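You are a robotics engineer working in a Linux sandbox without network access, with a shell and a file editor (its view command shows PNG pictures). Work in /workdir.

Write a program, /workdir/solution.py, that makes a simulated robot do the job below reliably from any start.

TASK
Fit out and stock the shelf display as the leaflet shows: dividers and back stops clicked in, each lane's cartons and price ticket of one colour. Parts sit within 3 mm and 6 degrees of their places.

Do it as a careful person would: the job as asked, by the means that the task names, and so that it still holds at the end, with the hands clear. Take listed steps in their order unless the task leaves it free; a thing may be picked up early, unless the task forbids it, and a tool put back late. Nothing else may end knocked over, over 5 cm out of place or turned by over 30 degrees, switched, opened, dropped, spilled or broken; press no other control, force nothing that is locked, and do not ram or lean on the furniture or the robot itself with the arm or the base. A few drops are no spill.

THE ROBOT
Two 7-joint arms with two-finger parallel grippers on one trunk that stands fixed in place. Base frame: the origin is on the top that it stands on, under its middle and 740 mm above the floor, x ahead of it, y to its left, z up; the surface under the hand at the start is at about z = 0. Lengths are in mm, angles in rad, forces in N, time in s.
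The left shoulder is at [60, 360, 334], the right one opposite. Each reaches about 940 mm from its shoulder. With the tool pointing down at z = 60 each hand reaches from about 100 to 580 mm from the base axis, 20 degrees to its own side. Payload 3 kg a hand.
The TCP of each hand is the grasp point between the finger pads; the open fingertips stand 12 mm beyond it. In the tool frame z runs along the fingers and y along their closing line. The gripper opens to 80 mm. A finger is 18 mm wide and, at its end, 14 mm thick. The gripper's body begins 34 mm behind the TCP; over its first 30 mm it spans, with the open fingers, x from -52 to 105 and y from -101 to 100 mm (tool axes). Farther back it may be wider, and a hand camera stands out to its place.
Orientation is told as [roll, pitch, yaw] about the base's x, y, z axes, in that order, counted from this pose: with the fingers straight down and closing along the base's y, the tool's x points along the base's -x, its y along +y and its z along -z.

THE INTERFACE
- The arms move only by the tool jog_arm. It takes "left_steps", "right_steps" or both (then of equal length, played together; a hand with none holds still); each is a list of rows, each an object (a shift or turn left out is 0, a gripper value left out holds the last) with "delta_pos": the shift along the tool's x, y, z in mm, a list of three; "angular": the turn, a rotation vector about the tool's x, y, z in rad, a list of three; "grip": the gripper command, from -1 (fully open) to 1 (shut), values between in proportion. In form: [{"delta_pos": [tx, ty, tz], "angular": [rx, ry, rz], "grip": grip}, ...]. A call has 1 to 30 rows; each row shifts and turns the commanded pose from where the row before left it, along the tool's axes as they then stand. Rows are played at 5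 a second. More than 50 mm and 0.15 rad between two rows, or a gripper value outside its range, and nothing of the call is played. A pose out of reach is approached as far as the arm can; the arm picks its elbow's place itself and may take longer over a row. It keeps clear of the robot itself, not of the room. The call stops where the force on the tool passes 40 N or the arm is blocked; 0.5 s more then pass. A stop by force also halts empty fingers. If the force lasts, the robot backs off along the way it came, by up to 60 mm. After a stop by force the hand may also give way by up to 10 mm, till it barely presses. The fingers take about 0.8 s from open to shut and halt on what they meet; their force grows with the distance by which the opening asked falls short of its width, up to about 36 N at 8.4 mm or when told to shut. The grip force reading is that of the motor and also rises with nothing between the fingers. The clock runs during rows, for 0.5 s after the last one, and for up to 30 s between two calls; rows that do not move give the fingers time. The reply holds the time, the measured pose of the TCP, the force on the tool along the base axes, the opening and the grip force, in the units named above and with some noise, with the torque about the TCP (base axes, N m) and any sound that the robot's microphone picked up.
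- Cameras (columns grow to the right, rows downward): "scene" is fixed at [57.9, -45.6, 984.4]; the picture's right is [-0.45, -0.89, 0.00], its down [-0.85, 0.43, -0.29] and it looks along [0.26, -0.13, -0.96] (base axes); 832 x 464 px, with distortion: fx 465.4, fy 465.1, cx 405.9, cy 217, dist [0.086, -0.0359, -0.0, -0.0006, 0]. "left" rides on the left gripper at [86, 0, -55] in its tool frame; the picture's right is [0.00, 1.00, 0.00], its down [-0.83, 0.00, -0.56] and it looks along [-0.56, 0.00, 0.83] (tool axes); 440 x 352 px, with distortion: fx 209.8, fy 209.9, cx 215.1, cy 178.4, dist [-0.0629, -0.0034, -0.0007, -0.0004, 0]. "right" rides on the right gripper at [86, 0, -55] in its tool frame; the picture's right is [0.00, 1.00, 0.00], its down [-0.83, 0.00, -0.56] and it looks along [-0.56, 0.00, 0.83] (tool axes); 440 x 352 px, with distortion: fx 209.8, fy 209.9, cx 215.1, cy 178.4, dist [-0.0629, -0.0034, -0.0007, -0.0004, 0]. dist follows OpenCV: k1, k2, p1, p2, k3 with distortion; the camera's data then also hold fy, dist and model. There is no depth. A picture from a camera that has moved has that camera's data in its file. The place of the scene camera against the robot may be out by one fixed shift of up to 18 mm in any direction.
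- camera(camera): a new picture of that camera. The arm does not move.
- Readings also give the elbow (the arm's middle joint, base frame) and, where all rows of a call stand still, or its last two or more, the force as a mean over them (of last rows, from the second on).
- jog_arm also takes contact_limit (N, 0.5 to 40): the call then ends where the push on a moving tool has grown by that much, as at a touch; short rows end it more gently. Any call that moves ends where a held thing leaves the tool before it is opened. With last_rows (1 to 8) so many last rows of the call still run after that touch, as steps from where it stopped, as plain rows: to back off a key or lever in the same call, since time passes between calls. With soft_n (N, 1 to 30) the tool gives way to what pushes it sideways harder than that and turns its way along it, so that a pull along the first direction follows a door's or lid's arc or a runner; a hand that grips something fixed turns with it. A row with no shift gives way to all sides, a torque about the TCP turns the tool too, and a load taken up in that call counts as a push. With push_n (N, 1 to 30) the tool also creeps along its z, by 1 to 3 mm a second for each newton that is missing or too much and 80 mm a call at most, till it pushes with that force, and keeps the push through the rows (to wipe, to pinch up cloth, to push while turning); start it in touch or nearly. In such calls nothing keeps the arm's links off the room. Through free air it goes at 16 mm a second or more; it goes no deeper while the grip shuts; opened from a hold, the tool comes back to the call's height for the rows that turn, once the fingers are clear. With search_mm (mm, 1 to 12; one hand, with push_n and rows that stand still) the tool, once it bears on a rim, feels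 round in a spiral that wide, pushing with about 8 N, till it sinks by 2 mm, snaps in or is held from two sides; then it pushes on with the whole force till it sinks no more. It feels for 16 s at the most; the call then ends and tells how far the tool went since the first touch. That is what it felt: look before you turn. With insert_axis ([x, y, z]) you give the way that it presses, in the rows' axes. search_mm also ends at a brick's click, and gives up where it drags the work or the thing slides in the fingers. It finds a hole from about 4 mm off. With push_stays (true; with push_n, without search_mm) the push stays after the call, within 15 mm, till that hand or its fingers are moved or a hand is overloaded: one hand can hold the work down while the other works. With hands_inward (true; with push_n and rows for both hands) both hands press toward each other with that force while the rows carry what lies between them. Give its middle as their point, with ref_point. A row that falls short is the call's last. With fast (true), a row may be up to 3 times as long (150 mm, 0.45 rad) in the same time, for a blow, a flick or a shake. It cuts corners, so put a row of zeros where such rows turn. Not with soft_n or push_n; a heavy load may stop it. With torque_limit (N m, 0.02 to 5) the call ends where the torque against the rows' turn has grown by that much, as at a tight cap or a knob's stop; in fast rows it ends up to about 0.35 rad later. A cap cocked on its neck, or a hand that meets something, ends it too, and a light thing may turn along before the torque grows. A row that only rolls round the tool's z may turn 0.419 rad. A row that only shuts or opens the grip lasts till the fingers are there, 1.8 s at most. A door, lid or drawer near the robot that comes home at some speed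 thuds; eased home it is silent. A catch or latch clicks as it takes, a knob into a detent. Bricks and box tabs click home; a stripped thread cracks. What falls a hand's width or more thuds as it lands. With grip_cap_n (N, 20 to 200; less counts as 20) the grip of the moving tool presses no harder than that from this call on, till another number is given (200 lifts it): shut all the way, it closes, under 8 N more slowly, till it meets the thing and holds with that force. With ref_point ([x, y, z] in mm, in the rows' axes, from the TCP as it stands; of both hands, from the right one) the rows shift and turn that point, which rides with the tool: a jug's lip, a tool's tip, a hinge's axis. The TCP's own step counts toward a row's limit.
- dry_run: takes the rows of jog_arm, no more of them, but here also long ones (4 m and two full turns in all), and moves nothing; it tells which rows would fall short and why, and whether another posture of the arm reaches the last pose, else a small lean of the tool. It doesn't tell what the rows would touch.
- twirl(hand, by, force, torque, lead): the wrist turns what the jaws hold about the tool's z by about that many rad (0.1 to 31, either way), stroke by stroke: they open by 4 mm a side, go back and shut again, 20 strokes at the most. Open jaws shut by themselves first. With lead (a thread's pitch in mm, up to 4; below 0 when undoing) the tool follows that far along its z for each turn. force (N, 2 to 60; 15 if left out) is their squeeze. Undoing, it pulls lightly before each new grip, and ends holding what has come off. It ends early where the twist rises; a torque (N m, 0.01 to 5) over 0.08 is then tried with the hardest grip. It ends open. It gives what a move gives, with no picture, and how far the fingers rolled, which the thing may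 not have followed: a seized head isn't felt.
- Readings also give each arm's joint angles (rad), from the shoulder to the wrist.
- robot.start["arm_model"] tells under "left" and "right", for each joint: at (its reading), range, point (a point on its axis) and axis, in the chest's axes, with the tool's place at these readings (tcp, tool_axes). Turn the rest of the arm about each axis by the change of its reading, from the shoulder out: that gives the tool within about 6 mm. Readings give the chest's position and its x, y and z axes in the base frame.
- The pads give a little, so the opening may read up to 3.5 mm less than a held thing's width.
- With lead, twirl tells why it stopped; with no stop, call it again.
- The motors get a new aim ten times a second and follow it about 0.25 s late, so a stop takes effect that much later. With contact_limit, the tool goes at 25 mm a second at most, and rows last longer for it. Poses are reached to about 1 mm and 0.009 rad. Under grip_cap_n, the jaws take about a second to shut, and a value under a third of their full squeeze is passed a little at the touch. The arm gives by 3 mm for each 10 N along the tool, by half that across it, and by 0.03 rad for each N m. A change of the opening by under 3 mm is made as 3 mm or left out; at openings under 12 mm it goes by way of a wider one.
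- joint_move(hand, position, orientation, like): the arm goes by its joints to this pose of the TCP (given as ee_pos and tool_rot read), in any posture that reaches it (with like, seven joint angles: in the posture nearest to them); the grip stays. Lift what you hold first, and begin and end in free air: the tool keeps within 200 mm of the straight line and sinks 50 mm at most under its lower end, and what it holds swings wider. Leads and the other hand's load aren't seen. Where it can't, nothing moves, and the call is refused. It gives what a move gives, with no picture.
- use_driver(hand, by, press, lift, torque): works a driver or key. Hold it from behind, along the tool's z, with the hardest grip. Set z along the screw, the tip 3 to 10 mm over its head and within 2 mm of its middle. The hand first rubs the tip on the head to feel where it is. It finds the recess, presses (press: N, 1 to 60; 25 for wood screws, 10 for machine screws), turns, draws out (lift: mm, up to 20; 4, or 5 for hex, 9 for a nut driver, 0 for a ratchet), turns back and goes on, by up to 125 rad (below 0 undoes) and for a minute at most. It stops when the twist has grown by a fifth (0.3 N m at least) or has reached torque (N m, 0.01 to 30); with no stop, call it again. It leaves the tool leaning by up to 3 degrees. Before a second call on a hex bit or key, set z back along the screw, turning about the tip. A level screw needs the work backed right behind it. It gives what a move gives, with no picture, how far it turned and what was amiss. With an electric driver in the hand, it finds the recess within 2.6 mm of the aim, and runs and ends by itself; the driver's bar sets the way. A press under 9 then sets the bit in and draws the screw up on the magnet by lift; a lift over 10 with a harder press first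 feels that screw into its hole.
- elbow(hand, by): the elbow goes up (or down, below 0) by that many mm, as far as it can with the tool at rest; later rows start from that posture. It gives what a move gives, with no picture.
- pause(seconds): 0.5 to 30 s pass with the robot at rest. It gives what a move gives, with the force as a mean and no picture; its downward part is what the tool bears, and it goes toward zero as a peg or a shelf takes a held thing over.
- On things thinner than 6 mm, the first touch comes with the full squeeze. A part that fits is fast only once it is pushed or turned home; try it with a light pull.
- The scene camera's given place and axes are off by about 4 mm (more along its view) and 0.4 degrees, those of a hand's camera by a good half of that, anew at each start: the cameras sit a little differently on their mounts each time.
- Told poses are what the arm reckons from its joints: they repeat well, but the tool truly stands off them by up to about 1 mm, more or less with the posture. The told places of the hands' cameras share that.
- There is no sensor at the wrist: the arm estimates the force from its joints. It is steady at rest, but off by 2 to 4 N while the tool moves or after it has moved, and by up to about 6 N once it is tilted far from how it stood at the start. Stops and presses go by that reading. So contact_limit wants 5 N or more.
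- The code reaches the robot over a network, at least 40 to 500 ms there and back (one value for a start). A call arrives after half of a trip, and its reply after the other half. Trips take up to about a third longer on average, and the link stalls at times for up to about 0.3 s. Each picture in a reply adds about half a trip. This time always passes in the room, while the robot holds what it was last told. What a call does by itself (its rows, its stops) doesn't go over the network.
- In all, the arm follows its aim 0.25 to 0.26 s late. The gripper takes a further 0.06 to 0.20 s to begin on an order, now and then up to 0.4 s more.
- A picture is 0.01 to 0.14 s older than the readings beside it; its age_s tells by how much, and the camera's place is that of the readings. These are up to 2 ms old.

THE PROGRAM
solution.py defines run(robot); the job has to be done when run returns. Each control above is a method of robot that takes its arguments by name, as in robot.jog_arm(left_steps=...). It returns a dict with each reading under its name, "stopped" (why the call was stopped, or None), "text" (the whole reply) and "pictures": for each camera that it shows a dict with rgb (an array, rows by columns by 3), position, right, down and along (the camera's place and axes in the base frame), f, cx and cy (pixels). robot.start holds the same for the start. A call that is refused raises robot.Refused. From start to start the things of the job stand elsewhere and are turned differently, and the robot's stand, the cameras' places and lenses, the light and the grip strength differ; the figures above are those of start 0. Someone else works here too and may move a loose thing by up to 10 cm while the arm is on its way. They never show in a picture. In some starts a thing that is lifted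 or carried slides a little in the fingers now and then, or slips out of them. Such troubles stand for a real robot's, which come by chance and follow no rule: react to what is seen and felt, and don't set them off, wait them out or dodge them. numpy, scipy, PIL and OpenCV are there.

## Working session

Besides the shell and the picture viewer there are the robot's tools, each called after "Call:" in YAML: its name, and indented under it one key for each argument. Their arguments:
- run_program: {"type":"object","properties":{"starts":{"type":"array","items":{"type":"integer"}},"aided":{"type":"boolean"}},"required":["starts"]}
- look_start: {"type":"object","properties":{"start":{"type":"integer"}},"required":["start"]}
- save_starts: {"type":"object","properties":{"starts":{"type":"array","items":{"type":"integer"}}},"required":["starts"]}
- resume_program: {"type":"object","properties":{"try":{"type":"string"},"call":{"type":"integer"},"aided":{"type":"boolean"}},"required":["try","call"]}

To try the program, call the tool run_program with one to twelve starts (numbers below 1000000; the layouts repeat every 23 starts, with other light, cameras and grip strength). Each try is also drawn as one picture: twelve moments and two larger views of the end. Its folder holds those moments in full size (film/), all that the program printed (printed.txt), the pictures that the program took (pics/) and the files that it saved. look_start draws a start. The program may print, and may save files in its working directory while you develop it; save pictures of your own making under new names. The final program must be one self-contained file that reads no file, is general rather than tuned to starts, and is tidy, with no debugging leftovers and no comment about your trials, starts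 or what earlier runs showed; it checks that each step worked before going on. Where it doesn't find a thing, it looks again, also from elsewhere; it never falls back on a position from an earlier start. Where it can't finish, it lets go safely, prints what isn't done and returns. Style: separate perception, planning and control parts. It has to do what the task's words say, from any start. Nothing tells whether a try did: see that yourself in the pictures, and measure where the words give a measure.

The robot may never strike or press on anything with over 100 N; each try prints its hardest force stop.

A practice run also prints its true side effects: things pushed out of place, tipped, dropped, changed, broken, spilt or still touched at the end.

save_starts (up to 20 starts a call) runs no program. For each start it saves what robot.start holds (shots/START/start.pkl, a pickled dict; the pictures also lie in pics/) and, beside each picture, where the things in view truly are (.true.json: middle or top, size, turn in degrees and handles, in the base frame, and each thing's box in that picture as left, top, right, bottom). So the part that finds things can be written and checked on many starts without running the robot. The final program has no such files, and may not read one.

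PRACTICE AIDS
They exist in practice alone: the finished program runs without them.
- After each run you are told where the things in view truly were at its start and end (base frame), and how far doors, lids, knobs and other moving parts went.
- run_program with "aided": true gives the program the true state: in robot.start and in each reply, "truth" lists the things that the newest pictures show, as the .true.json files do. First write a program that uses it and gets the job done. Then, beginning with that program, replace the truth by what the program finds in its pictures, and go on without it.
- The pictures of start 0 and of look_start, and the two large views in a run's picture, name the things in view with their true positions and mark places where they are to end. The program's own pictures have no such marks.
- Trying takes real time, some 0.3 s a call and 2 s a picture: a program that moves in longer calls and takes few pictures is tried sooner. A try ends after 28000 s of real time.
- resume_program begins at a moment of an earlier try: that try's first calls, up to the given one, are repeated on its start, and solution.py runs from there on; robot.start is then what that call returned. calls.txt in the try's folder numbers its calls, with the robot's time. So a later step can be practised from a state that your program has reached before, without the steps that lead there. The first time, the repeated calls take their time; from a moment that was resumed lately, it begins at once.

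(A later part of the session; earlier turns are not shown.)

```bash
cd /workdir; cat src/d_models.py; cat dev/load.py | head -120; ls runs | tail -12; ls runs/044_start63 | head -20
```

```text
# =============================================================================
# THE KIT: shapes of its parts, each upright on its origin with its front toward -y
# =============================================================================

PLATE = 7.0  # thickness of the base's plate
BOARD = 8.0  # thickness of the boards that the parts come on
CLIP_HEIGHT = 8.0
PITCH = 66.0
LANES = PITCH * np.array([-1, 0, 1])
DIVIDER_PLACES = PITCH * np.array([-1.5, -0.5, 0.5, 1.5])
HEADER_ROW, STOP_ROW, CARTON_ROWS, FENCE_ROW, TICKET_ROW = 86.0, 34.0, (-2.5, -39.5), -64.0, -88.0
LANE_COLOURS = ("blue", "orange", "green")
HALF_TURN = pose(turn=rot_z(np.pi))
TICKET_PANEL = (21.1, 8.4, 27.3)  # half its width, and its lower and upper edge
BLEED = 0.3  # how far a bright background eats into a block's outline


def base_model():
    """The base's edges and boxes: a plate with walled sockets, which narrow from their mouths to the parts' size."""
    lines, spans = [], [(-113, 113, -98, 98, 0, PLATE)]
    floor, mouth, outer = 0.45, 1.5, 3.5

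    def wall(a, b, outward, height, corners=(0, 0), free=True):
        a, b, outward = np.array([*a, PLATE]), np.array([*b, PLATE]), np.array([*outward, 0.0])
        for facing, low, high in ((-outward, floor, mouth), (outward, outer, outer))[:1 + free]:
            for shift, cue in ((low * outward, "dark"), (high * outward + height * Z, "light")):
                lines.append(Edges.line(a + shift, b + shift, facing, -Z, cue))
        along = outer * unit(b - a)
        spans.append(np.column_stack([a - corners[0] * along + mouth * outward,
                                      b + corners[1] * along + outer * outward + height * Z]).ravel())

    def slot(x, y, kind, free_ends=True):
        length, width = kind.size[:2] / 2
        for side in (-1, 1):
            wall((x - length, y + side * width), (x + length, y + side * width), (0, side), kind.rim)
            wall((x + side * length, y - width), (x + side * length, y + width), (side, 0), kind.rim, (1, 1), free_ends)

    def seat(x, closed, open_end, kind, free_sides=True):
        width, back = kind.size[0] / 2, np.sign(closed - open_end)
        wall((x - width, closed), (x + width, closed), (0, back), kind.rim)
        for side in (-1, 1):
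            inner = x + side * width
            wall((inner, closed), (inner, open_end), (side, 0), kind.rim, (1, 0), free_sides or abs(inner) > 100)

    for x in DIVIDER_PLACES:
        seat(x, 70, 58, DIVIDER)
        seat(x, -70, -58, DIVIDER, False)
    for x in LANES:
        seat(x, STOP_ROW + 17, STOP_ROW - 17, STOP)
        slot(x, FENCE_ROW, FENCE, False)
        slot(x, TICKET_ROW, TICKET)
    slot(0, HEADER_ROW, HEADER)
    for side in (-1, 1):
        lines.append(Edges.line((-113, side * 98, PLATE - 0.5), (113, side * 98, PLATE - 0.5), Z, side * Y, "grey", 4))
        lines.append(Edges.line((side * 113, -98, PLATE - 0.5), (side * 113, 98, PLATE - 0.5), Z, side * X, "grey", 4))
    return Edges.joined(lines), Boxes.spanning(*spans)


def pad_edges(opening):
    """The outline of the dark finger pads, in the tool's frame."""
    lines = []
    for side in (-1, 1):
        corners = [(x, 0.3 + side * (opening / 2 + y), z) for x, y, z in
                   ((-9.0, 2, -5.4), (-9.0, 8.36, -5.4), (8.6, 9.44, -4.5), (8.6, 9.27, 9.5), (8.6, 1.5, 9.5))]
        faces = ((-Z, -X), (-Z, side * Y), (X, side * Y), (X, Z))
        lines += [Edges.line(a, b, *pair, "dark", step=1.5) for a, b, pair in zip(corners, corners[1:], faces)]
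    return Edges.joined(lines)


def leaflet_model():
    """The outline of the leaning A3 sheet and of its view from above, and the room that its stand takes."""
    lines = []
    for (left, right, low, high), cue in (((-210, 210, 0, 297), "grey"), (LEAFLET_PLAN, "dark")):
        corners = [(left, high, 0), (left, low, 0), (right, low, 0), (right, high, 0)]
        for a, b, side in zip(corners, corners[1:], (-X, -Y, X)):
            lines.append(Edges.line(a, b, Z, side, cue, crease=True, step=6))
    boxes = Boxes.spanning((-212, 212, 0, 300, -12, 2)).at(LEAFLET_SHEET)
    boxes += Boxes.spanning(*[(-212, 212, 10 + 0.577 * high, 215, 0, high) for high in (70, 140, 210)])
    return Edges.joined(lines).at(LEAFLET_SHEET), boxes


class Kind:
    """A kind of part. `outline` gives its edges for a colour, and `sides` the turns that lay it on its other faces.

    `heading` gives the heights between which it bears more print than near its foot, and a size that no print passes."""

    def __init__(self, name, size, rim, colours, boxes=None, outline=None, sides=(), heading=None, clicks=False):
        self.name, self.size, self.rim, self.colours, self.clicks = name, np.array(size, float), rim, colours, clicks
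        self.middle, self.heading = self.size[2] / 2 * Z, heading
        self.upside_down = pose(2 * self.middle, rot_y(np.pi))
        self.boxes = boxes or Boxes(self.middle, self.size / 2)
        self.edges = {colour: outline(colour) if outline else block_outline(size, colour) for colour in colours}
        self.skin = self.boxes.skin(4.0 if max(size) < 100 else 8.0)
        self.likenesses = [np.eye(4)] if boxes else [np.eye(4), HALF_TURN]
        self.rests = [np.eye(4)]
        for turn in sides:
            lying = pose(-turn @ self.middle, turn)
            self.rests.append(shifted(lying, -self.boxes.at(lying).corners()[..., 2].min() * Z))

    def rest_of(self, where):
        """The rest that is most like a pose, but for a turn about the vertical and for the part's symmetries."""
        rests = [rest @ like for rest in self.rests for like in self.likenesses]
        return max(rests, key=lambda rest: rest[2, :3] @ where[2, :3])


def block_outline(size, colour):
    x, y, z = np.array(size) / (2, 2, 1) - BLEED * np.array([1, size[1] > 10, 1])
    low = BLEED * (size[1] < 10)
    return Edges.prism([(-y, low), (y, low), (y, z), (-y, z)], x, colour, 2.5 if x < 50 else 5)


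def stop_outline(colour):
    return (Edges.prism([(-17, 0), (17, 0), (17, 6), (-13, 6), (-13, 58), (-17, 58)], 18, colour, 2.0)
            + Edges.prism([(-13, 6), (13, 6), (-13, 37.5)], 1.7, colour, 3.0))


def fence_outline(colour):
    """Only a fence's top is sure to look bright; its ends count for more, as they alone may show from above."""
    block = block_outline((44, 3, 38), colour)
    half, _, top = block.point.max(0)
    ends = [Edges.line((x, -1.5, top), (x, 1.5, top), Z, x * X, colour, 0.5, True, 0.6) for x in (-half, half)]
    block.cue[block.point[:, 2] < top - 0.1] = CUE["shaded"]
    return Edges.joined([block, *ends])


def ticket_outline(colour):
    """A ticket's outline, and that of the white panel on each of its faces."""
    half, low, high = TICKET_PANEL
    corners, lines = [(-half, low), (half, low), (half, high), (-half, high), (-half, low)], []
    for side, (a, b, outward) in itertools.product((-1, 1), zip(corners, corners[1:], (-Z, X, Z, -X))):
        ends = [(x, 1.5 * side, z) for x, z in (a, b)]
        lines.append(Edges.line(*ends, side * Y, 0.01 * outward - side * Y, "light", 2.0, inset=2.0))
    return Edges.joined([block_outline((48, 3, 30), colour), *lines])


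QUARTER = np.pi / 2
DIVIDER = Kind("divider", (7, 140, 50), 10, ("white",),
               Boxes.spanning((-3.5, 3.5, 0, 70, 0, 50), (-3.5, 3.5, -70, 0, 0, 27))
               + Boxes.spanning((-3.5, 3.5, 0, 73.7, -22, 0)).at(pose((0, -70, 27), rot_x(np.arctan2(23, 70)))),
               lambda colour: Edges.prism([(-70, 0), (70, 0), (70, 50), (0, 50), (-70, 27)], 3.5, colour, 3),
               (rot_y(QUARTER), rot_y(-QUARTER)), clicks=True)
STOP = Kind("back stop", (36, 34, 58), 6, ("purple",),
            Boxes.spanning((-18, 18, -17, -13, 0, 58), (-18, 18, -13, 17, 0, 6), (-2, 2, -13, 4, 6, 17),
                           (-2, 2, -13, -6, 17, 29)),
            stop_outline, (rot_x(QUARTER), rot_y(QUARTER), rot_y(-QUARTER), rot_x(-np.pi + np.arctan2(52, 30))),
            clicks=True)
FENCE = Kind("fence", (44, 3, 38), 10, ("white",), outline=fence_outline, sides=(rot_x(QUARTER),))
CARTON = Kind("carton", (50, 34, 80), 0, LANE_COLOURS, sides=(rot_x(QUARTER), rot_y(QUARTER)), heading=(55, 73, 23))
TICKET = Kind("ticket", (48, 3, 30), 7, LANE_COLOURS, outline=ticket_outline, sides=(rot_x(QUARTER), rot_x(-QUARTER)))
HEADER = Kind("header", (200, 4, 125), 21, ("yellow",), sides=(rot_x(QUARTER),))


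@dataclass(eq=False)
class Board:
    """A flat thing that parts stand on; its plate is the first of its boxes.

    `stands` are the kinds and poses of the parts that come in its clips, and `handles` those of pairs of walls by which
    it can be gripped. It may be slid by `leeway` mm from where it stood."""
    name: str
    boxes: Boxes
    stands: list
    handles: list = ()
    leeway: float = 0.0

    def __post_init__(self):
        self.plate, self.height = self.boxes[:1], 2 * self.boxes.half[0, 2]


def holder_boxes(plate, clips):
    return Boxes.spanning((*plate, 0, BOARD), *[(*clip, BOARD, BOARD + CLIP_HEIGHT) for clip in clips])


def wall_pairs(name, size, spots, floor, yaw=0.0):
    kind = Kind(name, size, 0, ("dark",))
    return [(kind, flat_pose(x, y, yaw, floor)) for x, y in spots]


BASE_EDGES, BASE_BOXES = base_model()
BASE_BULK = Boxes.spanning((-113, 113, -98, 98, 0, PLATE + 10), (-105, 105, 80, 92, 0, PLATE + 21))
BASE = Board("base", BASE_BOXES, [],
             wall_pairs("header's slot", (18, 11, 21), [(x, HEADER_ROW) for x in LANES], PLATE)
             + wall_pairs("stop's seat", (18, 43, 6), [(x, STOP_ROW - 7) for x in LANES], PLATE, QUARTER)
             + wall_pairs("front slots", (18, 34, 7), [(x, (FENCE_ROW + TICKET_ROW) / 2) for x in LANES], PLATE), 85.0)
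RACK_COLUMNS, TRAY_COLUMNS = (-69, -23, 23, 69), (-75, 0, 75)
RACK = Board("rack", holder_boxes((-103, 103, -80, 166), [(x - 10, x + 10, 149, 161) for x in (-74, 74)]
                                  + [(x - 7, x + 7, y - 8, y + 8) for x in RACK_COLUMNS for y in (-52, 52)]),
             [(DIVIDER, pose((x, 0, BOARD))) for x in RACK_COLUMNS] + [(HEADER, pose((0, 155, BOARD)))])
TRAY_CLIPS = [(x, y) for y in (0, -48) for x in TRAY_COLUMNS]
TRAY = Board("tray", holder_boxes((-113, 113, -70, 93), [(x - 13, x + 13, y - 5, y + 5) for x, y in TRAY_CLIPS]),
             [(TICKET if y else FENCE, pose((x, y, BOARD))) for x, y in TRAY_CLIPS],
             wall_pairs("tray's clip", (26, 10, CLIP_HEIGHT), TRAY_CLIPS, BOARD), 42.0)
TRAY_STOPS = [pose((x, 66, BOARD)) for x in TRAY_COLUMNS]
LEAFLET_SHEET = pose(turn=rot_x(np.pi / 3))
LEAFLET_PLAN = (61.5, 140.5, 13, 81.5)
LEAFLET_EDGES, LEAFLET_BOXES = leaflet_model()
LEAFLET_TILES = Boxes.spanning(*[(x, x + 54, y, y + 62, -6, 0) for x in range(-216, 216, 54)
                                 for y in range(-8, 300, 62)]).at(LEAFLET_SHEET)


@dataclass(eq=False)
class Seat:
    """A part's place in the base's frame; `lane` counts from the left, for parts that go by colour."""
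    kind: Kind
    pose: np.ndarray
    lane: int = None

    def colour(self, lanes):
        return self.kind.colours[0] if self.lane is None else lanes[self.lane]


def lane_seats(kind, y):
    return [Seat(kind, pose((LANES[lane], y, PLATE)), lane if len(kind.colours) > 1 else None) for lane in (0, 2, 1)]


# The leaflet's steps. Within a step the middle lane comes last, so that the fingers have neighbours only there.
STEPS = [[Seat(DIVIDER, pose((x, 0, PLATE))) for x in DIVIDER_PLACES],
         lane_seats(STOP, STOP_ROW), lane_seats(FENCE, FENCE_ROW), *[lane_seats(CARTON, y) for y in CARTON_ROWS],
         lane_seats(TICKET, TICKET_ROW), [Seat(HEADER, pose((0, HEADER_ROW, PLATE)))]]
SEATS = [seat for step in STEPS for seat in step]
import glob,pickle,sys,time,json
_src=''.join(open(f).read() for f in sorted(glob.glob('/workdir/src/*.py')))
open('/tmp/_all.py','w').write(_src)
exec(compile(_src,'/tmp/_all.py','exec'))
np.set_printoptions(precision=2,suppress=True,linewidth=170)
def rundir(run): return glob.glob(f'/workdir/runs/{run:03d}_*')[0] if isinstance(run,int) else f'/workdir/runs/{run[0]:03d}_start{run[1]}'
def log(run): return pickle.load(open(rundir(run)+'/log.pkl','rb'))
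def startof(run): return int(rundir(run).split('start')[-1].split('_')[0])
def shots(run):
    S=pickle.load(open(rundir(run)+'/shots.pkl','rb'))
    for s in S:
        if s['rgb'].ndim<3: s['rgb']=cv2.imdecode(s['rgb'],1)
    return S
def start(s): return pickle.load(open(f'/workdir/shots/{s}/start.pkl','rb'))
def toolof(rd,h): return pose(rd[h+'_ee_pos'],Rotation.from_euler('xyz',rd[h+'_tool_rot']).as_matrix()@TOOL_DOWN)
class _R: pass
def rigof(st):
    r=_R(); r.start=st; return Rig(r)
def viewsof(run,calib=True,S=None,ncal=10):
    S=shots(run) if S is None else S
    if isinstance(run,int) and run<10: g=rigof(start(startof(run)))
    else: g=rigof({**S[0]['read'],'pictures':{'left':S[0],'right':S[1]}})
    V=[]
    for s in S:
        if s['cam']=='scene': continue
        g.reply=s['read']; v=g.view(s['cam'],s); v.truth=s['truth']; v.tag=s.get('tag'); v.call=s.get('call'); V.append(v)
    if calib:
        for h in HANDS:
            W=[v for v in V[:ncal] if v.hand==h and v.opening>60]
            if W: g.mount[h]=rough_mount(W[0],g.told_mount[h])
        g.mount=calibrate([v for v in V[:ncal] if v.opening>60],g.mount,[])
        for v in V: v.mount_at(g.mount[v.hand])
    return g,V
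def save(ims,cols,name='/tmp/v.png'):
    ims=list(ims)
    H=max(i.shape[0] for i in ims);W=max(i.shape[1] for i in ims)
    ims=[np.pad(i,((0,H-i.shape[0]),(0,W-i.shape[1]),(0,0))) for i in ims]
    while len(ims)%cols: ims.append(np.zeros_like(ims[0]))
    cv2.imwrite(name,np.vstack([np.hstack(ims[i:i+cols]) for i in range(0,len(ims),cols)])[:,:,::-1])
def draw(v,trs=(),sc=3,crop=None,gain=1.3,text=None):
    im=cv2.resize((np.clip(v.rgb/255*gain,0,1)**.8*255).astype(np.uint8),None,fx=sc,fy=sc,interpolation=cv2.INTER_CUBIC)
    for t in trs:
        for p,m in zip(t.pixel,t.matched()):
            cv2.circle(im,tuple(np.round(((p+.5)*sc-.5)*16).astype(int)),16 if sc>1.5 else 8,(0,255,0) if m>.4 else (255,0,0),-1,cv2.LINE_AA,4)
    if crop: im=im[int(max(crop[2],0)*sc):int(crop[3]*sc),int(max(crop[0],0)*sc):int(crop[1]*sc)]
    im=np.ascontiguousarray(im[::-1,::-1])
    if text is not None: cv2.putText(im,str(text),(4,16),0,.5,(255,255,0),1,cv2.LINE_AA)
    return im
def P(T): return None if T is None else np.array([*T[:3,3],np.degrees(yaw_of(T)),np.degrees(np.arccos(min(T[2,2],1)))]).round(1)
def D(T): return np.array([*T[:3,3],*np.degrees(rotvec_of(T[:3,:3]))]).round(2)
def layout(n):
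    d=pickle.load(open(f'/workdir/dev/lay/{n}.pkl','rb')); W=Workplace(); K={k.name:k for k in (DIVIDER,STOP,FENCE,CARTON,TICKET,HEADER)}
    W.__dict__.update(_boards(d)); W.parts=[Part(K[k],c,T) for k,c,T in d['parts']]; return W
def _boards(d):
    d=dict(d); B={b.name:b for b in (BASE,RACK,TRAY)}
    if 'boards' in d:
        for k in ('boards','homes'): d[k]={B[n]:T for n,T in d[k].items()}
    else:
        d['boards']={b:d.pop(n) for n,b in B.items()}; d['homes']=dict(d['boards']); d.pop('base_home',None)
    return d
def filled(W,seats):
    for seat in seats:
        W=W.without(W.candidates(seat)[:1]); W.parts.append(Part(seat.kind,seat.colour(W.lanes),W.base@seat.pose,seat))
    return W
KINDS={k.name:k for k in (DIVIDER,STOP,FENCE,CARTON,TICKET,HEADER)}
def states(run): return pickle.load(open(rundir(run)+'/states.pkl','rb'))
def placeof(state):
    W=Workplace(); d=_boards(state['place'])
    for key in('parts','lost'): d[key]=[Part(KINDS[k],c,T,None if s is None else SEATS[s]) for k,c,T,s in d[key]]
    W.__dict__.update(d); return W
class Run:
    """lazy views of a traced run, by call number"""
    def __init__(s,run):
        s.S=pickle.load(open(rundir(run)+'/shots.pkl','rb')); s.st=states(run); s.by={x['call']:x for x in s.S[2:]}
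        a=[dict(x,rgb=cv2.imdecode(x['rgb'],1)) for x in s.S[:2]]
        s.rig=rigof({**a[0]['read'],'pictures':{'left':a[0],'right':a[1]}}); s.rig.mount=s.st[min(s.st)]['mount']; s.first=a
        s.trace=open(rundir(run)+'/trace.txt').read().split('\n')
    def view(s,call):
        x=s.by[call]; s.rig.reply=x['read']; v=s.rig.view(x['cam'],dict(x,rgb=cv2.imdecode(x['rgb'],1))); v.truth=x['truth']; v.call=call; return v
    def calls(s,a,b): return [c for c in s.by if a<=c<=b]
    def place(s,call): return placeof(s.st[max(k for k in s.st if k<=call)])
def truepose(t,kind): return pose(np.array(t['centre'])-kind.middle,rot_z(np.radians(t['yaw'])))
def overlay(v,part,where,others=Boxes(),**k):
    return draw(v,[Traces(v,part.edges.at(where),others+part.kind.boxes.at(where),3)],**k)
TN={'divider':'divider','back stop':'stop','fence':'fence','carton':'carton','ticket':'ticket','header':'header'}
def case(name):
    d=pickle.load(open(f'/workdir/dev/cases/{name}.pkl','rb'))
    a=[dict(x,rgb=cv2.imdecode(x['rgb'],1)) for x in d['first']]
    rig=rigof({**a[0]['read'],'pictures':{'left':a[0],'right':a[1]}}); rig.mount=d['state']['mount']; V=[]
    for x in d['shots']:
        rig.reply=x['read']; v=rig.view(x['cam'],dict(x,rgb=cv2.imdecode(x['rgb'],1))); v.call=x['call']; V.append(v)
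    W=placeof(d['state']); odd=[]
    for t in d['truth'].values():
        ks=[k for k,v in TN.items() if v in t['name']]
        if ks and t['centre'][2]<130 and min([np.linalg.norm(p.middle()-t['centre']) for p in W.parts if p.kind.name==ks[0]] or [999])>6: odd.append((KINDS[ks[0]],np.array(t['centre']),t['tilt'],t['yaw']))
    return W,V,d['point'],odd,list(d['truth'].values())
def cropat(v,pt,r=45,sc=3,trs=(),text=None):
    c=np.clip(v.pixels(np.array(pt,float)),r,np.array(v.rgb.shape[1::-1])-r).astype(int)
    return draw(v,trs,sc=sc,crop=(c[0]-r,c[0]+r,c[1]-r,c[1]+r),text=text)
043_start66
043_start69
044_start57
044_start59
044_start60
044_start61
044_start62
044_start63
044_start64
044_start67
044_start70
044_start75
calls.txt
film
film.png
log.pkl
pics
printed.txt
shots.pkl
solution.py
states.pkl
trace.txt
```

```bash
cd /workdir; cat > /tmp/a.py <<'E'
exec(open('dev/load.py').read())
R=Run((44,63))
print(R.calls(340,510))
ims=[]
for c,pt in [(360,(414,-368,25)),(374,(414,-368,25)),(386,(414,-368,25)),(463,(348,-361,25)),(477,(348,-361,25)),(489,(348,-361,25))]+[(c,(380,-365,25)) for c in R.calls(492,510)[:3]]:
    v=R.view(c); ims.append(cropat(v,pt,r=70,sc=3,text=c))
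save(ims,3)
E
python3 /tmp/a.py; W=170 dev/tx.sh 44 63 300 349 | cut -c1-170;  W=170 dev/tx.sh 44 63 491 510 | cut -c1-170
```

```text
[343, 345, 358, 360, 372, 374, 386, 393, 396, 409, 413, 417, 423, 425, 429, 431, 433, 437, 439, 441, 446, 449, 461, 463, 475, 477, 489, 494, 497, 500, 505, 507]
 300 643.9 ins [0.1 0 1.6] [-0.9 -1.9 1.5] row 6 (right hand): touch 
 301 646.7 ins [0.4 0.1 1.4] [-2.8 -2.1 8.] {'push_n': 10} 
 302 649.6 ins [0.4 -0 0.1] [-5.7 -2.4 18.3] {'push_n': 18} ['heard: snap']
 306 653.9 review back stop* [359.9 -263.7] [-0 -0.1 0 0 0 0.2] m0.27 n49 t0.8 v1 
 308 659.8 CARRY fence [166.5 -657.3 8 -106.6 0.] -> [283.2 -353.6 7 -6.5 0.] seat cost 3.2
 take right c0.7 w3 o17.0 tip[0 0 27.] lean30 n2 h140 q[-1.1 -0.2 -0.3 2.6 0.2 1.2 0.4]
 leave right c1.9 w3 o17.0 tip[0 0 27.] lean30 n2 h140 q[-0.1 -0.5 0.1 2.8 0.1 1.3 0.]
 313 676.6 locate5 fence [166.5 -657.3] [-0.4 0.6 0 0 0 1.2] m0.87 n79 t0.0 v1 
 313 676.6 locate5 fence [166.5 -657.3] [-0.4 0.6 0 0 0 1.2] m0.87 n79 t0.0 v1 
 315 683.7 locate3 fence [167.3 -657.1] [-0 -0 0 0 0 -0.2] m0.62 n79 t0.0 v1 
 315 683.7 locate3 fence [167.3 -657.1] [-0.1 0 0 0 0 -0.1] m0.74 n158 t0.0 v2 
 319 690.0 shut 2.6 28.9 [-0.2 -1.8 3.5] 
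 326 702.0 held [-0.1 0.1 -0.2 0.2 -0 -0.] [0.64, 0.59, 0.64, 0.64] 
 326 702.0 base [0.6 0.2 0.3 0 0 -0.] m0.62 n1195
 328 710.3 held [0.1 0.2 -0.2 0.1 -0.3 0.] [0.8, 0.69, 0.43, 0.78] 
 328 710.3 base [-0 0.5 0.3 0 0 0.] m0.56 n577
 331 714.4 ins [0.1 -0 12.3] [1.8 -0.9 0.8] 
 332 716.9 ins [0.2 0.5 0.] [-0.4 -2 3.3] row 8 (right hand): touch 
 336 720.8 review fence* [283.9 -353.] [0.2 0.1 0 0 0 0.3] m0.88 n64 t0.0 v1 
 338 726.8 CARRY fence [187.5 -585.3 8 -106.5 0.] -> [415 -367.9 7 -6.5 0.] seat cost 3.9
 take right c2.9 w3 o17.0 tip[0 0 21.] lean15 n2 h140 q[-1.7 -0.7 0.6 2.9 0.6 1.1 -2.9]
 leave right c0.7 w3 o17.0 tip[0 0 21.] lean15 n2 h140 q[0 -0.2 -0.1 2.6 0 1 -3.1]
 343 738.8 locate5 fence [187.5 -585.3] [-0.5 0.5 0 0 0 0.8] m0.80 n79 t0.0 v1 
 343 738.8 locate5 fence [187.5 -585.3] [-0.5 0.5 0 0 0 0.8] m0.80 n79 t0.0 v1 
 345 745.6 locate3 fence [188.1 -585.] [0.5 -0.1 0 0 0 -0.6] m0.87 n64 t0.0 v1 
 345 745.6 locate3 fence [188.1 -585.] [0.1 -0.1 0 0 0 -0.5] m0.82 n143 t0.0 v2 
 491 1095.3 LOOK AGAIN [357 -297 0.] []
 500 1109.8 UPDATE 3 [357 -297 0.]
 500 1109.8 base [0.2 -0.3 0.2 0 0 0.1] m0.61 n5481
 500 1109.8 rack [-0.8 -0.3 -0 0 0 -0.2] m0.61 n269
 500 1109.8 tray [-0.5 -1 0.2 0 0 0.3] m0.58 n213
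 500 1109.8 review back stop* [295.2 -256.1] [0.1 0 0 0 0 -0.5] m0.48 n486 t0.9 v3 
 500 1109.8 review back stop* [426.2 -271.7] [-0.1 0.1 0 0 0 -0.5] m0.47 n483 t1.0 v3 
 500 1109.8 CARRY blue carton [617.1 -746.4 0 29.4 0.] -> [290.8 -292.3 7 -6.8 0.] seat cost 3.5
 take right c0.4 w50 o64.0 tip[0 0 61.] lean30 n2 h140 q[-0.2 0.3 -0.4 2.1 -0.3 0.3 -2.4]
 leave right c2.3 w50 o64.0 tip[0 0 61.] lean30 n2 h140 q[1.1 -0.7 -0.5 2.9 -0.7 1.5 -0.4]
 505 1147.7 locate5 blue carton [617.1 -746.4] [0.6 0.3 0 0 0 0.4] m0.61 n150 t0.9 v1 
 505 1147.7 locate5 blue carton [617.1 -746.4] [0.6 0.3 0 0 0 0.4] m0.61 n150 t0.9 v1 
 507 1154.9 locate3 blue carton [617.5 -745.9] [-0.3 -0.3 0 0 0 -0.1] m0.59 n150 t0.8 v1 
 507 1154.9 locate3 blue carton [617.5 -745.9] [-0.3 -0.2 0 0 0 -0.] m0.59 n300 t0.9 v2 
```

View /tmp/v.png

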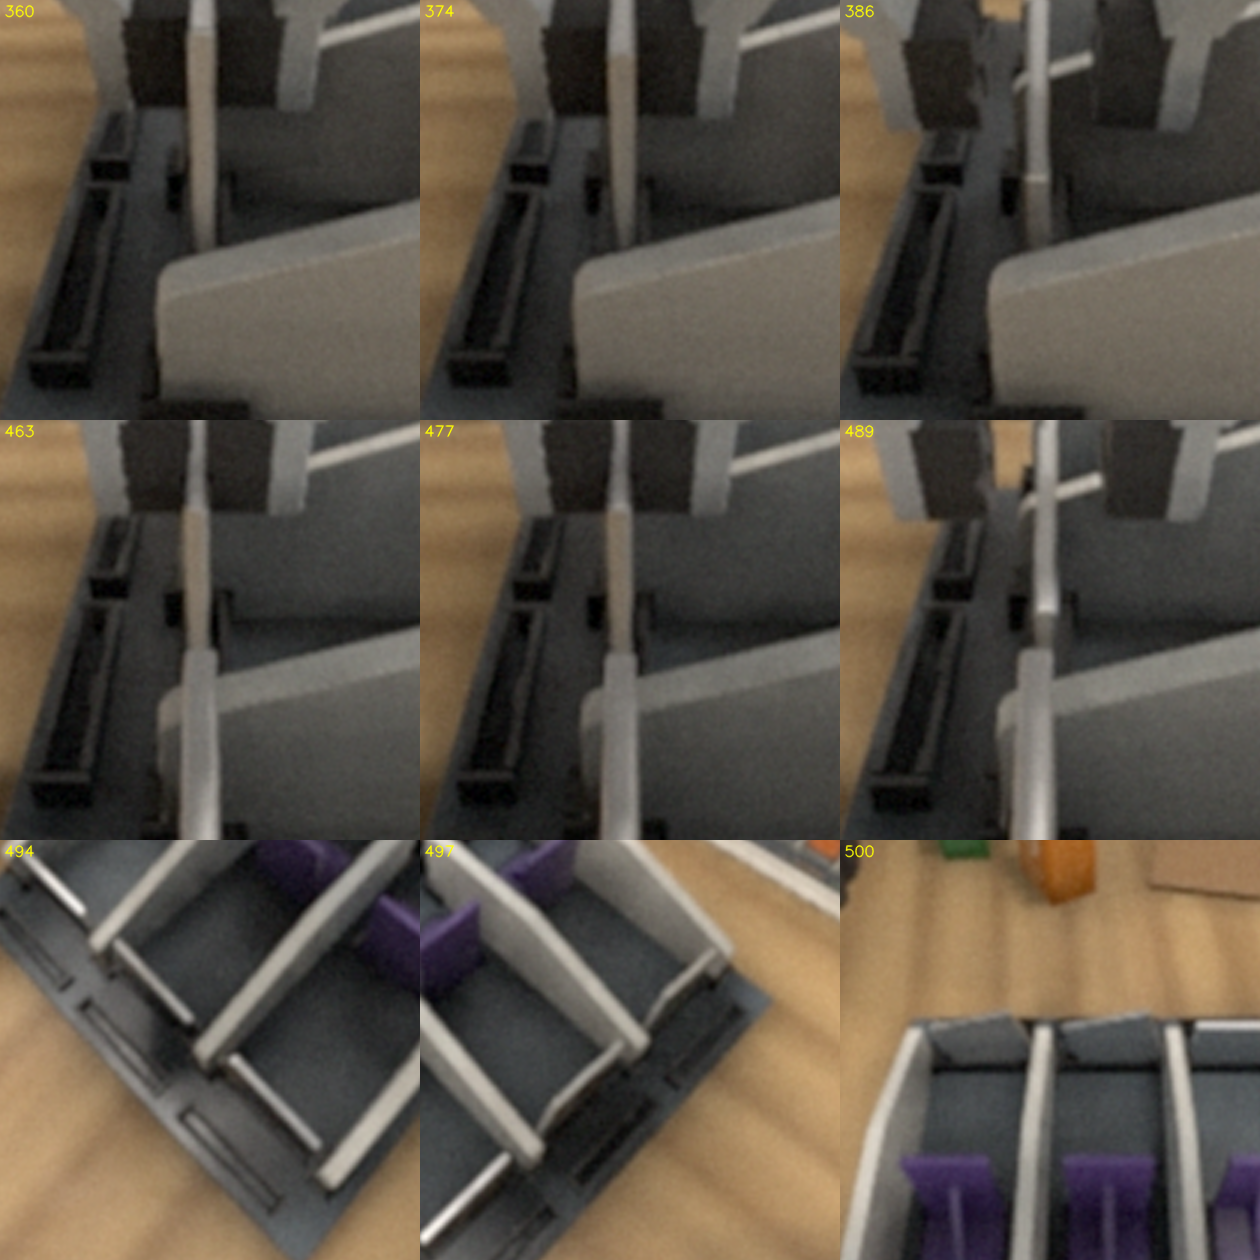

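Call:
save_starts:
  starts: [63,70,60]

```text
shots/63: start.pkl, pics/000_scene.true.json, pics/000_right.true.json, pics/000_left.true.json
shots/70: start.pkl, pics/000_scene.true.json, pics/000_right.true.json, pics/000_left.true.json
shots/60: start.pkl, pics/000_scene.true.json, pics/000_right.true.json, pics/000_left.true.json
```

```bash
cd /workdir; cat dev/ins.py; python3 dev/ins.py 30 | grep -v "^0" | head -40; cat dev/trace.py | head -120
```

```text
import glob,re,pickle,collections,numpy as np,sys
RIM={'divider':10,'back stop':5,'fence':10,'ticket':8,'header':20}
rows=[]
for f in sorted(glob.glob('/workdir/runs/0[2-9]*/trace.txt')):
    run=f.split('/')[-2]
    if int(run[:3])<int(sys.argv[1]): continue
    kind=None;cur=None
    for l in open(f):
        m=re.search(r'CARRY (?:blue |green |orange )?(divider|back stop|fence|carton|ticket|header|\S+)',l)
        if m: kind=m[1]; seat=' seat ' in l; tries=0
        if 'RELEAVE' in l: tries+=1
        if ' ins [' in l:
            v=[float(x) for x in re.search(r'ins \[(.*?)\]',l)[1].split()]
            if cur is None: cur=dict(run=run,kind=kind,seat=seat,call=int(l.split()[0]),steps=[],tries=tries); rows.append(cur)
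            cur['steps'].append((int(l.split()[0]),v,'search' in l,'push_n' in l,'snap' in l,'touch' in l))
        elif cur is not None: cur['end']=l.strip(); cur=None
pickle.dump(rows,open('/tmp/ins.pkl','wb'))
C=collections.Counter()
for r in rows:
    if not r['seat'] or r['kind']=='carton': continue
    S=r['steps']; searched=any(s[2] for s in S); snap=any(s[4] for s in S); miss='did not go' in r.get('end','')
    C[r['kind'],'searched' if searched else 'direct','snap' if snap else 'miss' if miss else 'other' if 'SETBACK' in r.get('end','') else 'quiet']+=1
    if r['kind'] in('divider','back stop','fence') and not snap and 'SETBACK' not in r.get('end',''): print(r['run'],r['call'],r['kind'],r['tries'],searched,S[-1][1],r.get('end','')[-45:])
for k in sorted(C): print(*k,C[k])
back stop direct miss 6
back stop direct quiet 2
back stop direct snap 182
back stop searched miss 4
back stop searched snap 13
divider direct miss 2
divider direct quiet 4
divider direct snap 265
divider searched miss 1
divider searched quiet 2
divider searched snap 25
fence direct miss 1
fence direct quiet 172
fence searched miss 3
fence searched quiet 14
header direct miss 7
header direct quiet 57
header searched miss 4
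header searched quiet 11
ticket direct miss 2
ticket direct quiet 173
ticket searched miss 2
ticket searched other 1
ticket searched quiet 21


# ---- development tracing (not part of the final program) ----
import pickle as _pk
def _P(T): return np.array([*T[:3,3],np.degrees(yaw_of(T)),np.degrees(np.arccos(min(T[2,2],1)))]).round(1)
def _D(T): return np.array([*T[:3,3],*np.degrees(rotvec_of(T[:3,:3]))]).round(1)
_LOG=open('trace.txt','w'); _J=[None]; _STATES={}
def note(*a):
    r=_J[0].rig.robot if _J[0] else None
    print(f"{r.n:4d} {r.last['t']:6.1f}" if r else '',*a,file=_LOG,flush=True)
_KINDS={k.name:k for k in (DIVIDER,STOP,FENCE,CARTON,TICKET,HEADER)}
_TN={'divider':'divider','back stop':'stop','fence':'fence','carton':'carton','ticket':'ticket','header':'header'}
def _truth(part,where,reach=150):
    T=[t for t in (_J[0].rig.robot.truth or []) if _TN.get(part.kind.name,'base') in t['name']]
    m=apply(where,part.kind.middle)
    if not T: return ''
    t=min(T,key=lambda t:np.linalg.norm(np.array(t['centre'])-m)); d=np.array(t['centre'])-m
    if np.linalg.norm(d)>reach: return ''
    dy=(t['yaw']-np.degrees(yaw_of(where))+90)%180-90
    return f"| true {d.round(1)} dyaw {dy:.0f} tilt {t.get('tilt')}/{np.degrees(np.arccos(min(where[2,2],1))):.0f}"
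def _wrap(cls,name,after=None,before=None):
    f=getattr(cls,name)
    def g(self,*a,**k):
        m=before(self,*a,**k) if before else None
        r=f(self,*a,**k)
        if after: after(self,m,r,*a,**k)
        return r
    setattr(cls,name,g)
def _acc(a): return f"{a.hand} c{a.cost:.1f} w{a.grasp.width:.0f} o{a.opening:.1f} tip{apply(a.grasp.tool,(0,0,12)).round(0)} lean{np.degrees(np.arccos(min(1,-a.tools[-1][2,2]))):.0f} n{len(a.tools)} h{a.height:.0f} q{a.joints[0].round(1)}"
def _state():
    j=_J[0]; d=dict(j.place.__dict__)
    for key in('parts','lost'): d[key]=[(p.kind.name,p.colour,p.pose,SEATS.index(p.seat) if p.seat else None) for p in d[key]]
    for key in('boards','homes'): d[key]={b.name:T for b,T in d[key].items()}
    _STATES[j.rig.robot.n]=dict(place=d,mount=j.rig.mount); _pk.dump(_STATES,open('states.pkl','wb'))
def _carry(self,c,*a):
    _state(); TAG[0]=c.source.part.name
    note(f"CARRY {c.source.part.name} {_P(c.source.where)} -> {_P(c.target.where)} {'seat' if c.target.seat else 'rest'} {'HANDOVER' if c.handover else ''} cost {c.cost:.1f}\n      take {_acc(c.take)}\n      leave {_acc(c.leave)}")
_wrap(Handler,'carry',before=_carry); _wrap(Handler,'drag',before=_carry); _wrap(Handler,'rake',before=_carry)
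_wrap(Job,'__init__',after=lambda s,m,r,*a:_J.__setitem__(0,s))
_wrap(Job,'look_again',before=lambda s,p,*a:(_state(),note('LOOK AGAIN',p.round(),[q.name for q in s.place.lost])))
_wrap(Job,"search",before=lambda s,p:(_state(),note("SEARCH",[q.name for q in s.place.lost])))
_wrap(Watch,"update",before=lambda s,v,p:(_state(),note("  UPDATE",len(v),p.round())))
_wrap(Job,'survey',after=lambda s,m,r:note('SURVEYED',s.place.lanes,len(s.place.parts),_P(s.place.base)))
_wrap(Watch,'locate',before=lambda s,p,*a,**k:p.pose,after=lambda s,m,r,p,v,doubt,*a,**k:(doubt!=4.0 or r.is_gone()) and p in s.place.parts and not _QUIET[0] and note(f"  locate{doubt:.0f}{'F' if k.get('free') else ''} {p.name} {_P(m)[:2]} {_D(inverse(m)@r.pose)} m{r.match:.2f} n{r.seen} t{r.tint:.1f} v{len(v)}",_truth(p,r.pose)))
_QUIET=[0]
def _rev(s,m,r,p,v,*a):
    _QUIET[0]=0
    if p in s.place.parts and (len(v)==1 or r.match<.5 or differ(p.kind,p.pose,r.pose,1.5,.04)): note(f"  review {p.name}{'*'*bool(p.seat)} {_P(p.pose)[:2]} {_D(inverse(p.pose)@r.pose)} m{r.match:.2f} n{r.seen} t{r.tint:.1f} v{len(v)}",_truth(p,r.pose))
_wrap(Watch,'review',before=lambda *a:_QUIET.__setitem__(0,1),after=_rev)
_wrap(Watch,'_find_board',after=lambda s,m,r,b,*a:note('  FIND',b.name,None if r is None else _P(r),_LAST[0]))
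_wrap(Watch,'locate_board',before=lambda s,b,*a:s.place.boards[b],after=lambda s,m,r,b,*a:note('  '+b.name,None if r is None else _D(inverse(m)@r),_LAST[0]))
_wrap(Watch,'locate_held',after=lambda s,m,r,p,h,v,*a:note('  held',_D(r@inverse(h)),_LAST[1:],_truth(p,v.tool@r)))
_wrap(Watch,'locate_offered',after=lambda s,m,r,p,w,*a:note('  offered',_D(inverse(w)@r),_LAST[0],_truth(p,r)))
_wrap(Watch,'update',before=lambda s,*a:{p:(p.pose,p.seat,p in s.place.lost) for p in s.place.parts+s.place.lost},after=lambda s,m,r,*a:[note('  CHANGED',p.name,_P(p.pose),'lost' if p in s.place.lost else 'unseated' if o[1] and not p.seat else '',_truth(p,p.pose)) for p,o in m.items() if (p in s.place.lost)!=o[2] or p.seat is not o[1] or differ(p.kind,p.pose,o[0],3,.1)])
_wrap(Watch,'surprises',after=lambda s,m,r,*a:r and note('  SURPRISE',np.round(r).tolist()))
_wrap(Handler,'leave',before=lambda s,st,a:s.arms.hold.tries and note('  RELEAVE',_P(st.where),_acc(a)))
_wrap(Setback,'__init__',after=lambda s,m,r,*a:(note('SETBACK',a[0]),_SB.append(a[0])))
_fit=fit; _LAST=['','']
def fit(*a,**k):
    r=_fit(*a,**k); _LAST[:]=[f'm{r.match:.2f} n{r.seen}',*_LAST[1:][-3:],round(float(r.match),2)]; return r
_GOAL=[None]
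_wrap(Handler,'_insert',before=lambda s,t,st:_GOAL.__setitem__(0,(t[-1],st)),after=lambda s,m,r,*a:_GOAL.__setitem__(0,None))
def _jog(s,m,r,h,*a,**k):
    st=(s.reply['stopped'] or '').replace('stopped in ','').replace('the force on the tool changed by as much as was asked; the commanded pose now lies on the row\'s line, as far along as the tool got','touch')
    extra=[x for x in s.reply['text'].split('chest axes')[-1].split('\n')[1:] if x.startswith('heard')]
    if _GOAL[0]:
        g,station=_GOAL[0]; e=station.where[:3,:3].T@(s.tool(h)[:3,3]-g[:3,3])
        if e[2]<station.rim+3 or st: note('   ins',e.round(1),s.force(h),{x:y for x,y in k.items() if x in('push_n','search_mm')} or '',st,extra or '')
    elif st or extra: note('   jog',s.tool(h)[:3,3],s.force(h),st,extra or '')
_wrap(Rig,'jog',after=_jog)
_wrap(Rig,'set_fingers',after=lambda s,m,r,h,o,**k:(o==0 or s.reply['stopped']) and note('  shut',s.opening(h),s.reply[h+'_gripper_force'],s.force(h),s.reply['stopped'] or ''))
_print=print
def print(*a,**k):
    if 'file' in k: return _print(*a,**k)
    if str(a[0]).startswith('Not done'): _LEFT.append(a[0])
    if not isinstance(a[0],Setback): note('PRINT',*a)
_LEFT=[]; _SB=[]
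class _Cap(Exception): pass
def _att(s,*a):
    if len(_SB)>_CAP[0]: raise _Cap()
_CAP=[45]
_wrap(Job,'attempt',before=_att)
def restore(job,state):
    d=dict(state['place'])
    for key in('parts','lost'): d[key]=[Part(_KINDS[k],c,T,None if s is None else SEATS[s]) for k,c,T,s in d[key]]
    for key in('boards','homes'): d[key]={b:d[key][b.name] for b in (BASE,RACK,TRAY)}
    job.place.__dict__.update(d); job.rig.mount=state['mount']
```

```bash
cd /workdir; cat > /tmp/a.py <<'E'
exec(open('dev/load.py').read())
T={}
for c in ('scene','left','right'):
    d=json.load(open(f'shots/63/pics/000_{c}.true.json'))
    for t in (d if isinstance(d,list) else d.get('things',d.get('truth'))): T[t['name']]=t
for n,t in T.items():
    if any(k in n for k in('fence','base','ticket','tray')): print(n,t['centre'],t['yaw'])
R=Run((44,63))
for c in (308,338,388,441,491):
    W=R.place(c); print(c,P(W.base),P(W.boards[TRAY]),[(P(p.pose)[:2]) for p in W.parts if p.kind is FENCE])
print(D(R.rig.mount['right']@inverse(R.rig.told_mount['right'])), D(inverse(R.rig.told_mount['right'])@R.rig.mount['right']))
import pickle
rows=pickle.load(open('/tmp/ins.pkl','rb'))
for r in rows:
    if r['seat'] and r['kind'] in('fence','ticket'):
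        S=r['steps']; 
        if len(S)>2: print(r['run'],r['call'],r['kind'],r['tries'],' '.join(('S' if s[2] else 'P' if s[3] else '')+str(s[1]).replace(', ',',') for s in S[1:]),'MISS' if 'did not' in r.get('end','') else '')
E
python3 /tmp/a.py | cut -c1-200
```

```text
display base [295.0, -324.0, 14.0] -12.0
front fence [167.0, -658.0, 27.0] -106.0
price ticket [162.0, -500.0, 23.0] -106.0
308 [ 356.  -297.5    0.    -6.5    0. ] [ 187.4 -585.5    0.  -106.3    0. ] [array([ 208.4, -513.4]), array([ 187.5, -585.3]), array([ 166.5, -657.3])]
338 [ 356.7 -296.9    0.    -6.5    0. ] [ 187.4 -585.5    0.  -106.3    0. ] [array([ 208.4, -513.4]), array([ 187.5, -585.3]), array([ 283.9, -353. ])]
388 [ 355.9 -297.3    0.    -6.9    0. ] [ 187.4 -585.5    0.  -106.3    0. ] [array([ 208.4, -513.4]), array([ 282.8, -353. ]), array([ 413.8, -368.7])]
441 [ 356.8 -297.7    0.    -6.7    0. ] [ 188.  -585.4    0.  -106.2    0. ] [array([ 283.8, -353.6]), array([ 414.9, -369. ]), array([ 206.2, -513.4])]
491 [ 356.5 -297.4    0.    -6.9    0. ] [ 188.  -585.4    0.  -106.2    0. ] [array([ 283.3, -353. ]), array([ 414.3, -368.8]), array([ 348.8, -360.9])]
[-1.01 -0.95  2.21 -0.19 -0.13  0.09] [-0.99 -0.62  2.49 -0.13  0.11  0.19]
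031_start2 325 fence 0 [0.0,0.3,10.1] S[-7.0,0.5,2.0] [-6.5,0.5,2.3] P[-6.7,0.5,1.9] [-6.8,0.5,1.9] 
031_start2 735 ticket 0 [-0.1,-0.1,5.0] S[0.8,1.7,-1.2] [0.6,1.4,-1.3] 
032_start15 786 ticket 0 [-0.3,0.8,4.8] S[0.6,1.5,-1.5] [0.4,1.5,-1.3] 
032_start19 476 fence 0 [0.0,-0.1,8.0] S[-0.6,-1.7,-0.2] [-0.3,-0.6,-0.1] 
032_start20 961 ticket 0 [0.3,-0.2,5.5] S[-1.3,0.8,-0.3] [-0.9,-0.4,-0.0] 
032_start7 503 fence 0 [-0.4,-0.0,9.2] S[-3.5,-0.3,2.0] [-1.7,0.3,2.8] P[-3.3,0.2,0.8] [-2.2,0.3,1.4] 
036_start7 120 fence 0 [-0.8,-0.1,9.4] S[-1.2,-0.2,0.8] [-1.0,-0.1,0.8] 
038_start23 881 ticket 0 [0.2,-0.7,5.0] S[-0.3,1.5,-2.3] [-0.7,1.0,-2.3] 
038_start24 857 ticket 1 [0.4,0.6,4.1] S[2.5,-4.1,-3.3] [0.9,-2.0,-3.3] 
038_start26 674 ticket 0 [-0.0,0.7,7.3] S[0.0,-2.3,-0.1] [-0.1,-1.2,-0.0] 
038_start26 899 fence 0 [-0.6,0.5,10.3] S[0.8,-3.2,-0.2] [0.5,-1.0,-0.2] 
038_start29 272 fence 0 [-0.7,0.7,8.5] S[-1.4,-0.1,-0.0] [-1.0,-0.0,0.1] 
038_start29 764 ticket 0 [0.3,0.4,3.5] P[0.3,0.4,3.4] [0.3,0.4,3.4] P[0.3,0.4,3.4] [0.3,0.4,3.4] MISS
038_start29 780 ticket 1 [0.1,-0.5,3.1] P[0.2,-0.2,3.0] [0.3,-0.1,3.0] P[0.4,0.2,3.0] [0.4,0.2,3.0] 
038_start34 328 fence 0 [-0.4,0.4,6.8] S[-5.3,-0.6,0.9] [-4.8,-0.3,0.6] 
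038_start36 712 ticket 0 [0.2,0.3,5.5] S[-0.7,0.6,-0.6] [-0.4,0.5,-0.4] 
039_start30 923 ticket 0 [-0.2,0.3,5.6] S[0.9,0.9,0.1] [0.7,1.2,0.0] 
039_start31 843 ticket 0 S[-2.5,2.4,6.5] S[-2.9,1.7,6.5] 
039_start31 1286 ticket 0 [1.0,-0.5,6.1] S[-4.0,0.6,2.3] [-2.7,1.9,2.9] P[-2.7,1.9,2.8] [-2.4,1.6,2.8] MISS
039_start31 1304 ticket 1 [0.2,0.8,4.8] S[-2.1,1.7,3.2] [-1.3,1.4,3.3] P[0.0,1.3,0.3] [0.0,1.2,0.2] 
039_start38 349 fence 0 [-0.2,-0.1,9.6] S[1.3,-0.6,0.9] [0.3,-0.4,0.7] 
039_start38 440 fence 0 [0.0,0.0,11.6] S[3.1,-0.7,3.4] [3.0,-0.4,3.4] P[2.3,-0.2,3.1] [2.2,0.0,2.9] MISS
039_start38 456 fence 1 [-0.0,0.0,10.0] S[2.5,-0.3,0.7] [2.1,0.1,0.6] 
039_start38 889 ticket 0 [0.4,0.4,2.5] P[0.4,0.4,2.4] [0.1,0.2,2.4] P[0.0,0.4,2.4] [0.0,0.2,2.3] 
042_start42 1153 ticket 0 [0.4,-0.2,2.6] P[0.6,0.0,2.5] [0.5,0.0,2.5] P[0.4,0.0,2.4] [0.4,0.0,2.4] 
042_start46 333 fence 0 [-0.7,-0.5,1.4] P[-0.7,-0.5,1.3] [-0.6,-0.5,1.3] 
042_start47 826 ticket 0 [0.2,-0.3,6.0] S[0.1,-0.6,0.3] [0.0,-0.6,0.5] 
042_start47 859 ticket 0 [0.0,-0.3,4.9] S[-1.0,1.1,-0.4] [-0.2,0.7,-0.5] 
042_start47 1047 ticket 0 [0.5,-0.4,3.6] P[0.2,-1.3,3.6] [0.3,-0.5,3.5] P[0.1,-0.6,3.3] [0.0,-0.4,3.1] MISS
042_start48 364 fence 0 [0.2,-0.1,9.1] S[2.1,-0.2,-1.6] [2.0,-0.5,-1.4] 
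042_start49 750 ticket 0 [0.2,0.9,8.4] S[1.1,-2.6,1.3] [0.9,-1.7,1.2] 
042_start49 784 ticket 0 [0.1,0.2,5.2] S[6.2,6.1,-1.6] [5.6,4.4,-1.8] 
042_start68 372 fence 0 [-0.3,-0.0,1.4] P[-0.4,0.3,1.2] [-0.3,0.2,1.3] 
043_start50 687 ticket 0 [0.8,0.4,5.1] S[1.5,1.9,-0.2] [0.6,1.2,-0.0] 
043_start53 893 ticket 0 [-0.2,-0.3,4.3] P[-0.3,-0.5,-0.5] [-0.4,-0.5,-0.5] 
043_start53 936 ticket 0 [0.3,-0.4,4.5] S[-0.6,-3.0,-1.8] [-0.4,-2.7,-1.7] 
043_start53 989 ticket 1 [-0.4,0.0,7.2] S[0.2,3.7,0.1] [-0.1,2.1,0.2] 
043_start54 767 ticket 0 [-0.3,-0.8,6.7] S[0.5,1.4,-0.6] [0.4,0.6,-0.4] 
043_start55 402 fence 0 [0.2,0.4,7.5] S[3.3,1.7,1.2] [2.4,0.6,1.6] P[2.6,0.8,1.2] [2.6,0.4,1.1] 
043_start55 588 fence 0 [-0.0,-0.1,10.9] S[-1.7,-2.3,0.4] [-0.7,-2.1,0.5] 
044_start57 741 ticket 0 [-0.1,0.3,5.0] S[-3.0,2.9,-2.3] [-3.0,2.6,-2.5] 
044_start59 720 ticket 0 [0.2,0.1,5.0] S[-1.0,0.7,-0.4] [-0.2,0.6,-0.5] 
044_start63 363 fence 0 [0.1,0.1,10.2] S[6.7,0.1,2.5] [1.9,0.0,3.5] P[2.8,0.0,2.6] [2.3,-0.2,2.9] MISS
044_start63 377 fence 1 [0.8,0.1,4.0] P[1.1,-0.1,3.7] [0.8,0.2,3.7] P[1.1,0.1,3.5] [0.9,0.0,3.6] 
044_start63 466 fence 0 [0.8,0.2,4.9] P[0.7,-0.1,4.8] [0.8,0.0,4.7] P[1.1,-0.0,4.7] [1.1,0.2,4.7] MISS
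044_start63 480 fence 1 [0.4,-0.3,6.2] S[2.6,2.1,1.2] [2.0,0.9,1.6] P[2.3,0.9,1.4] [2.0,0.6,1.5] 
044_start64 779 ticket 0 [0.0,0.5,6.7] S[1.1,-2.2,-2.6] [0.6,-1.0,-2.4] 
044_start70 797 ticket 1 [0.6,-0.6,4.0] S[-0.3,-2.9,3.4] [-0.5,-1.5,3.8] P[-0.1,-1.2,3.4] [-0.0,-0.6,3.5] MISS
044_start70 851 ticket 0 [0.2,-0.0,7.4] S[-3.2,1.0,0.1] [-1.1,0.6,0.5] 
044_start75 389 fence 0 [-0.2,-0.5,8.2] S[-1.2,-0.2,-0.7] [-0.7,0.2,-0.6] 
```

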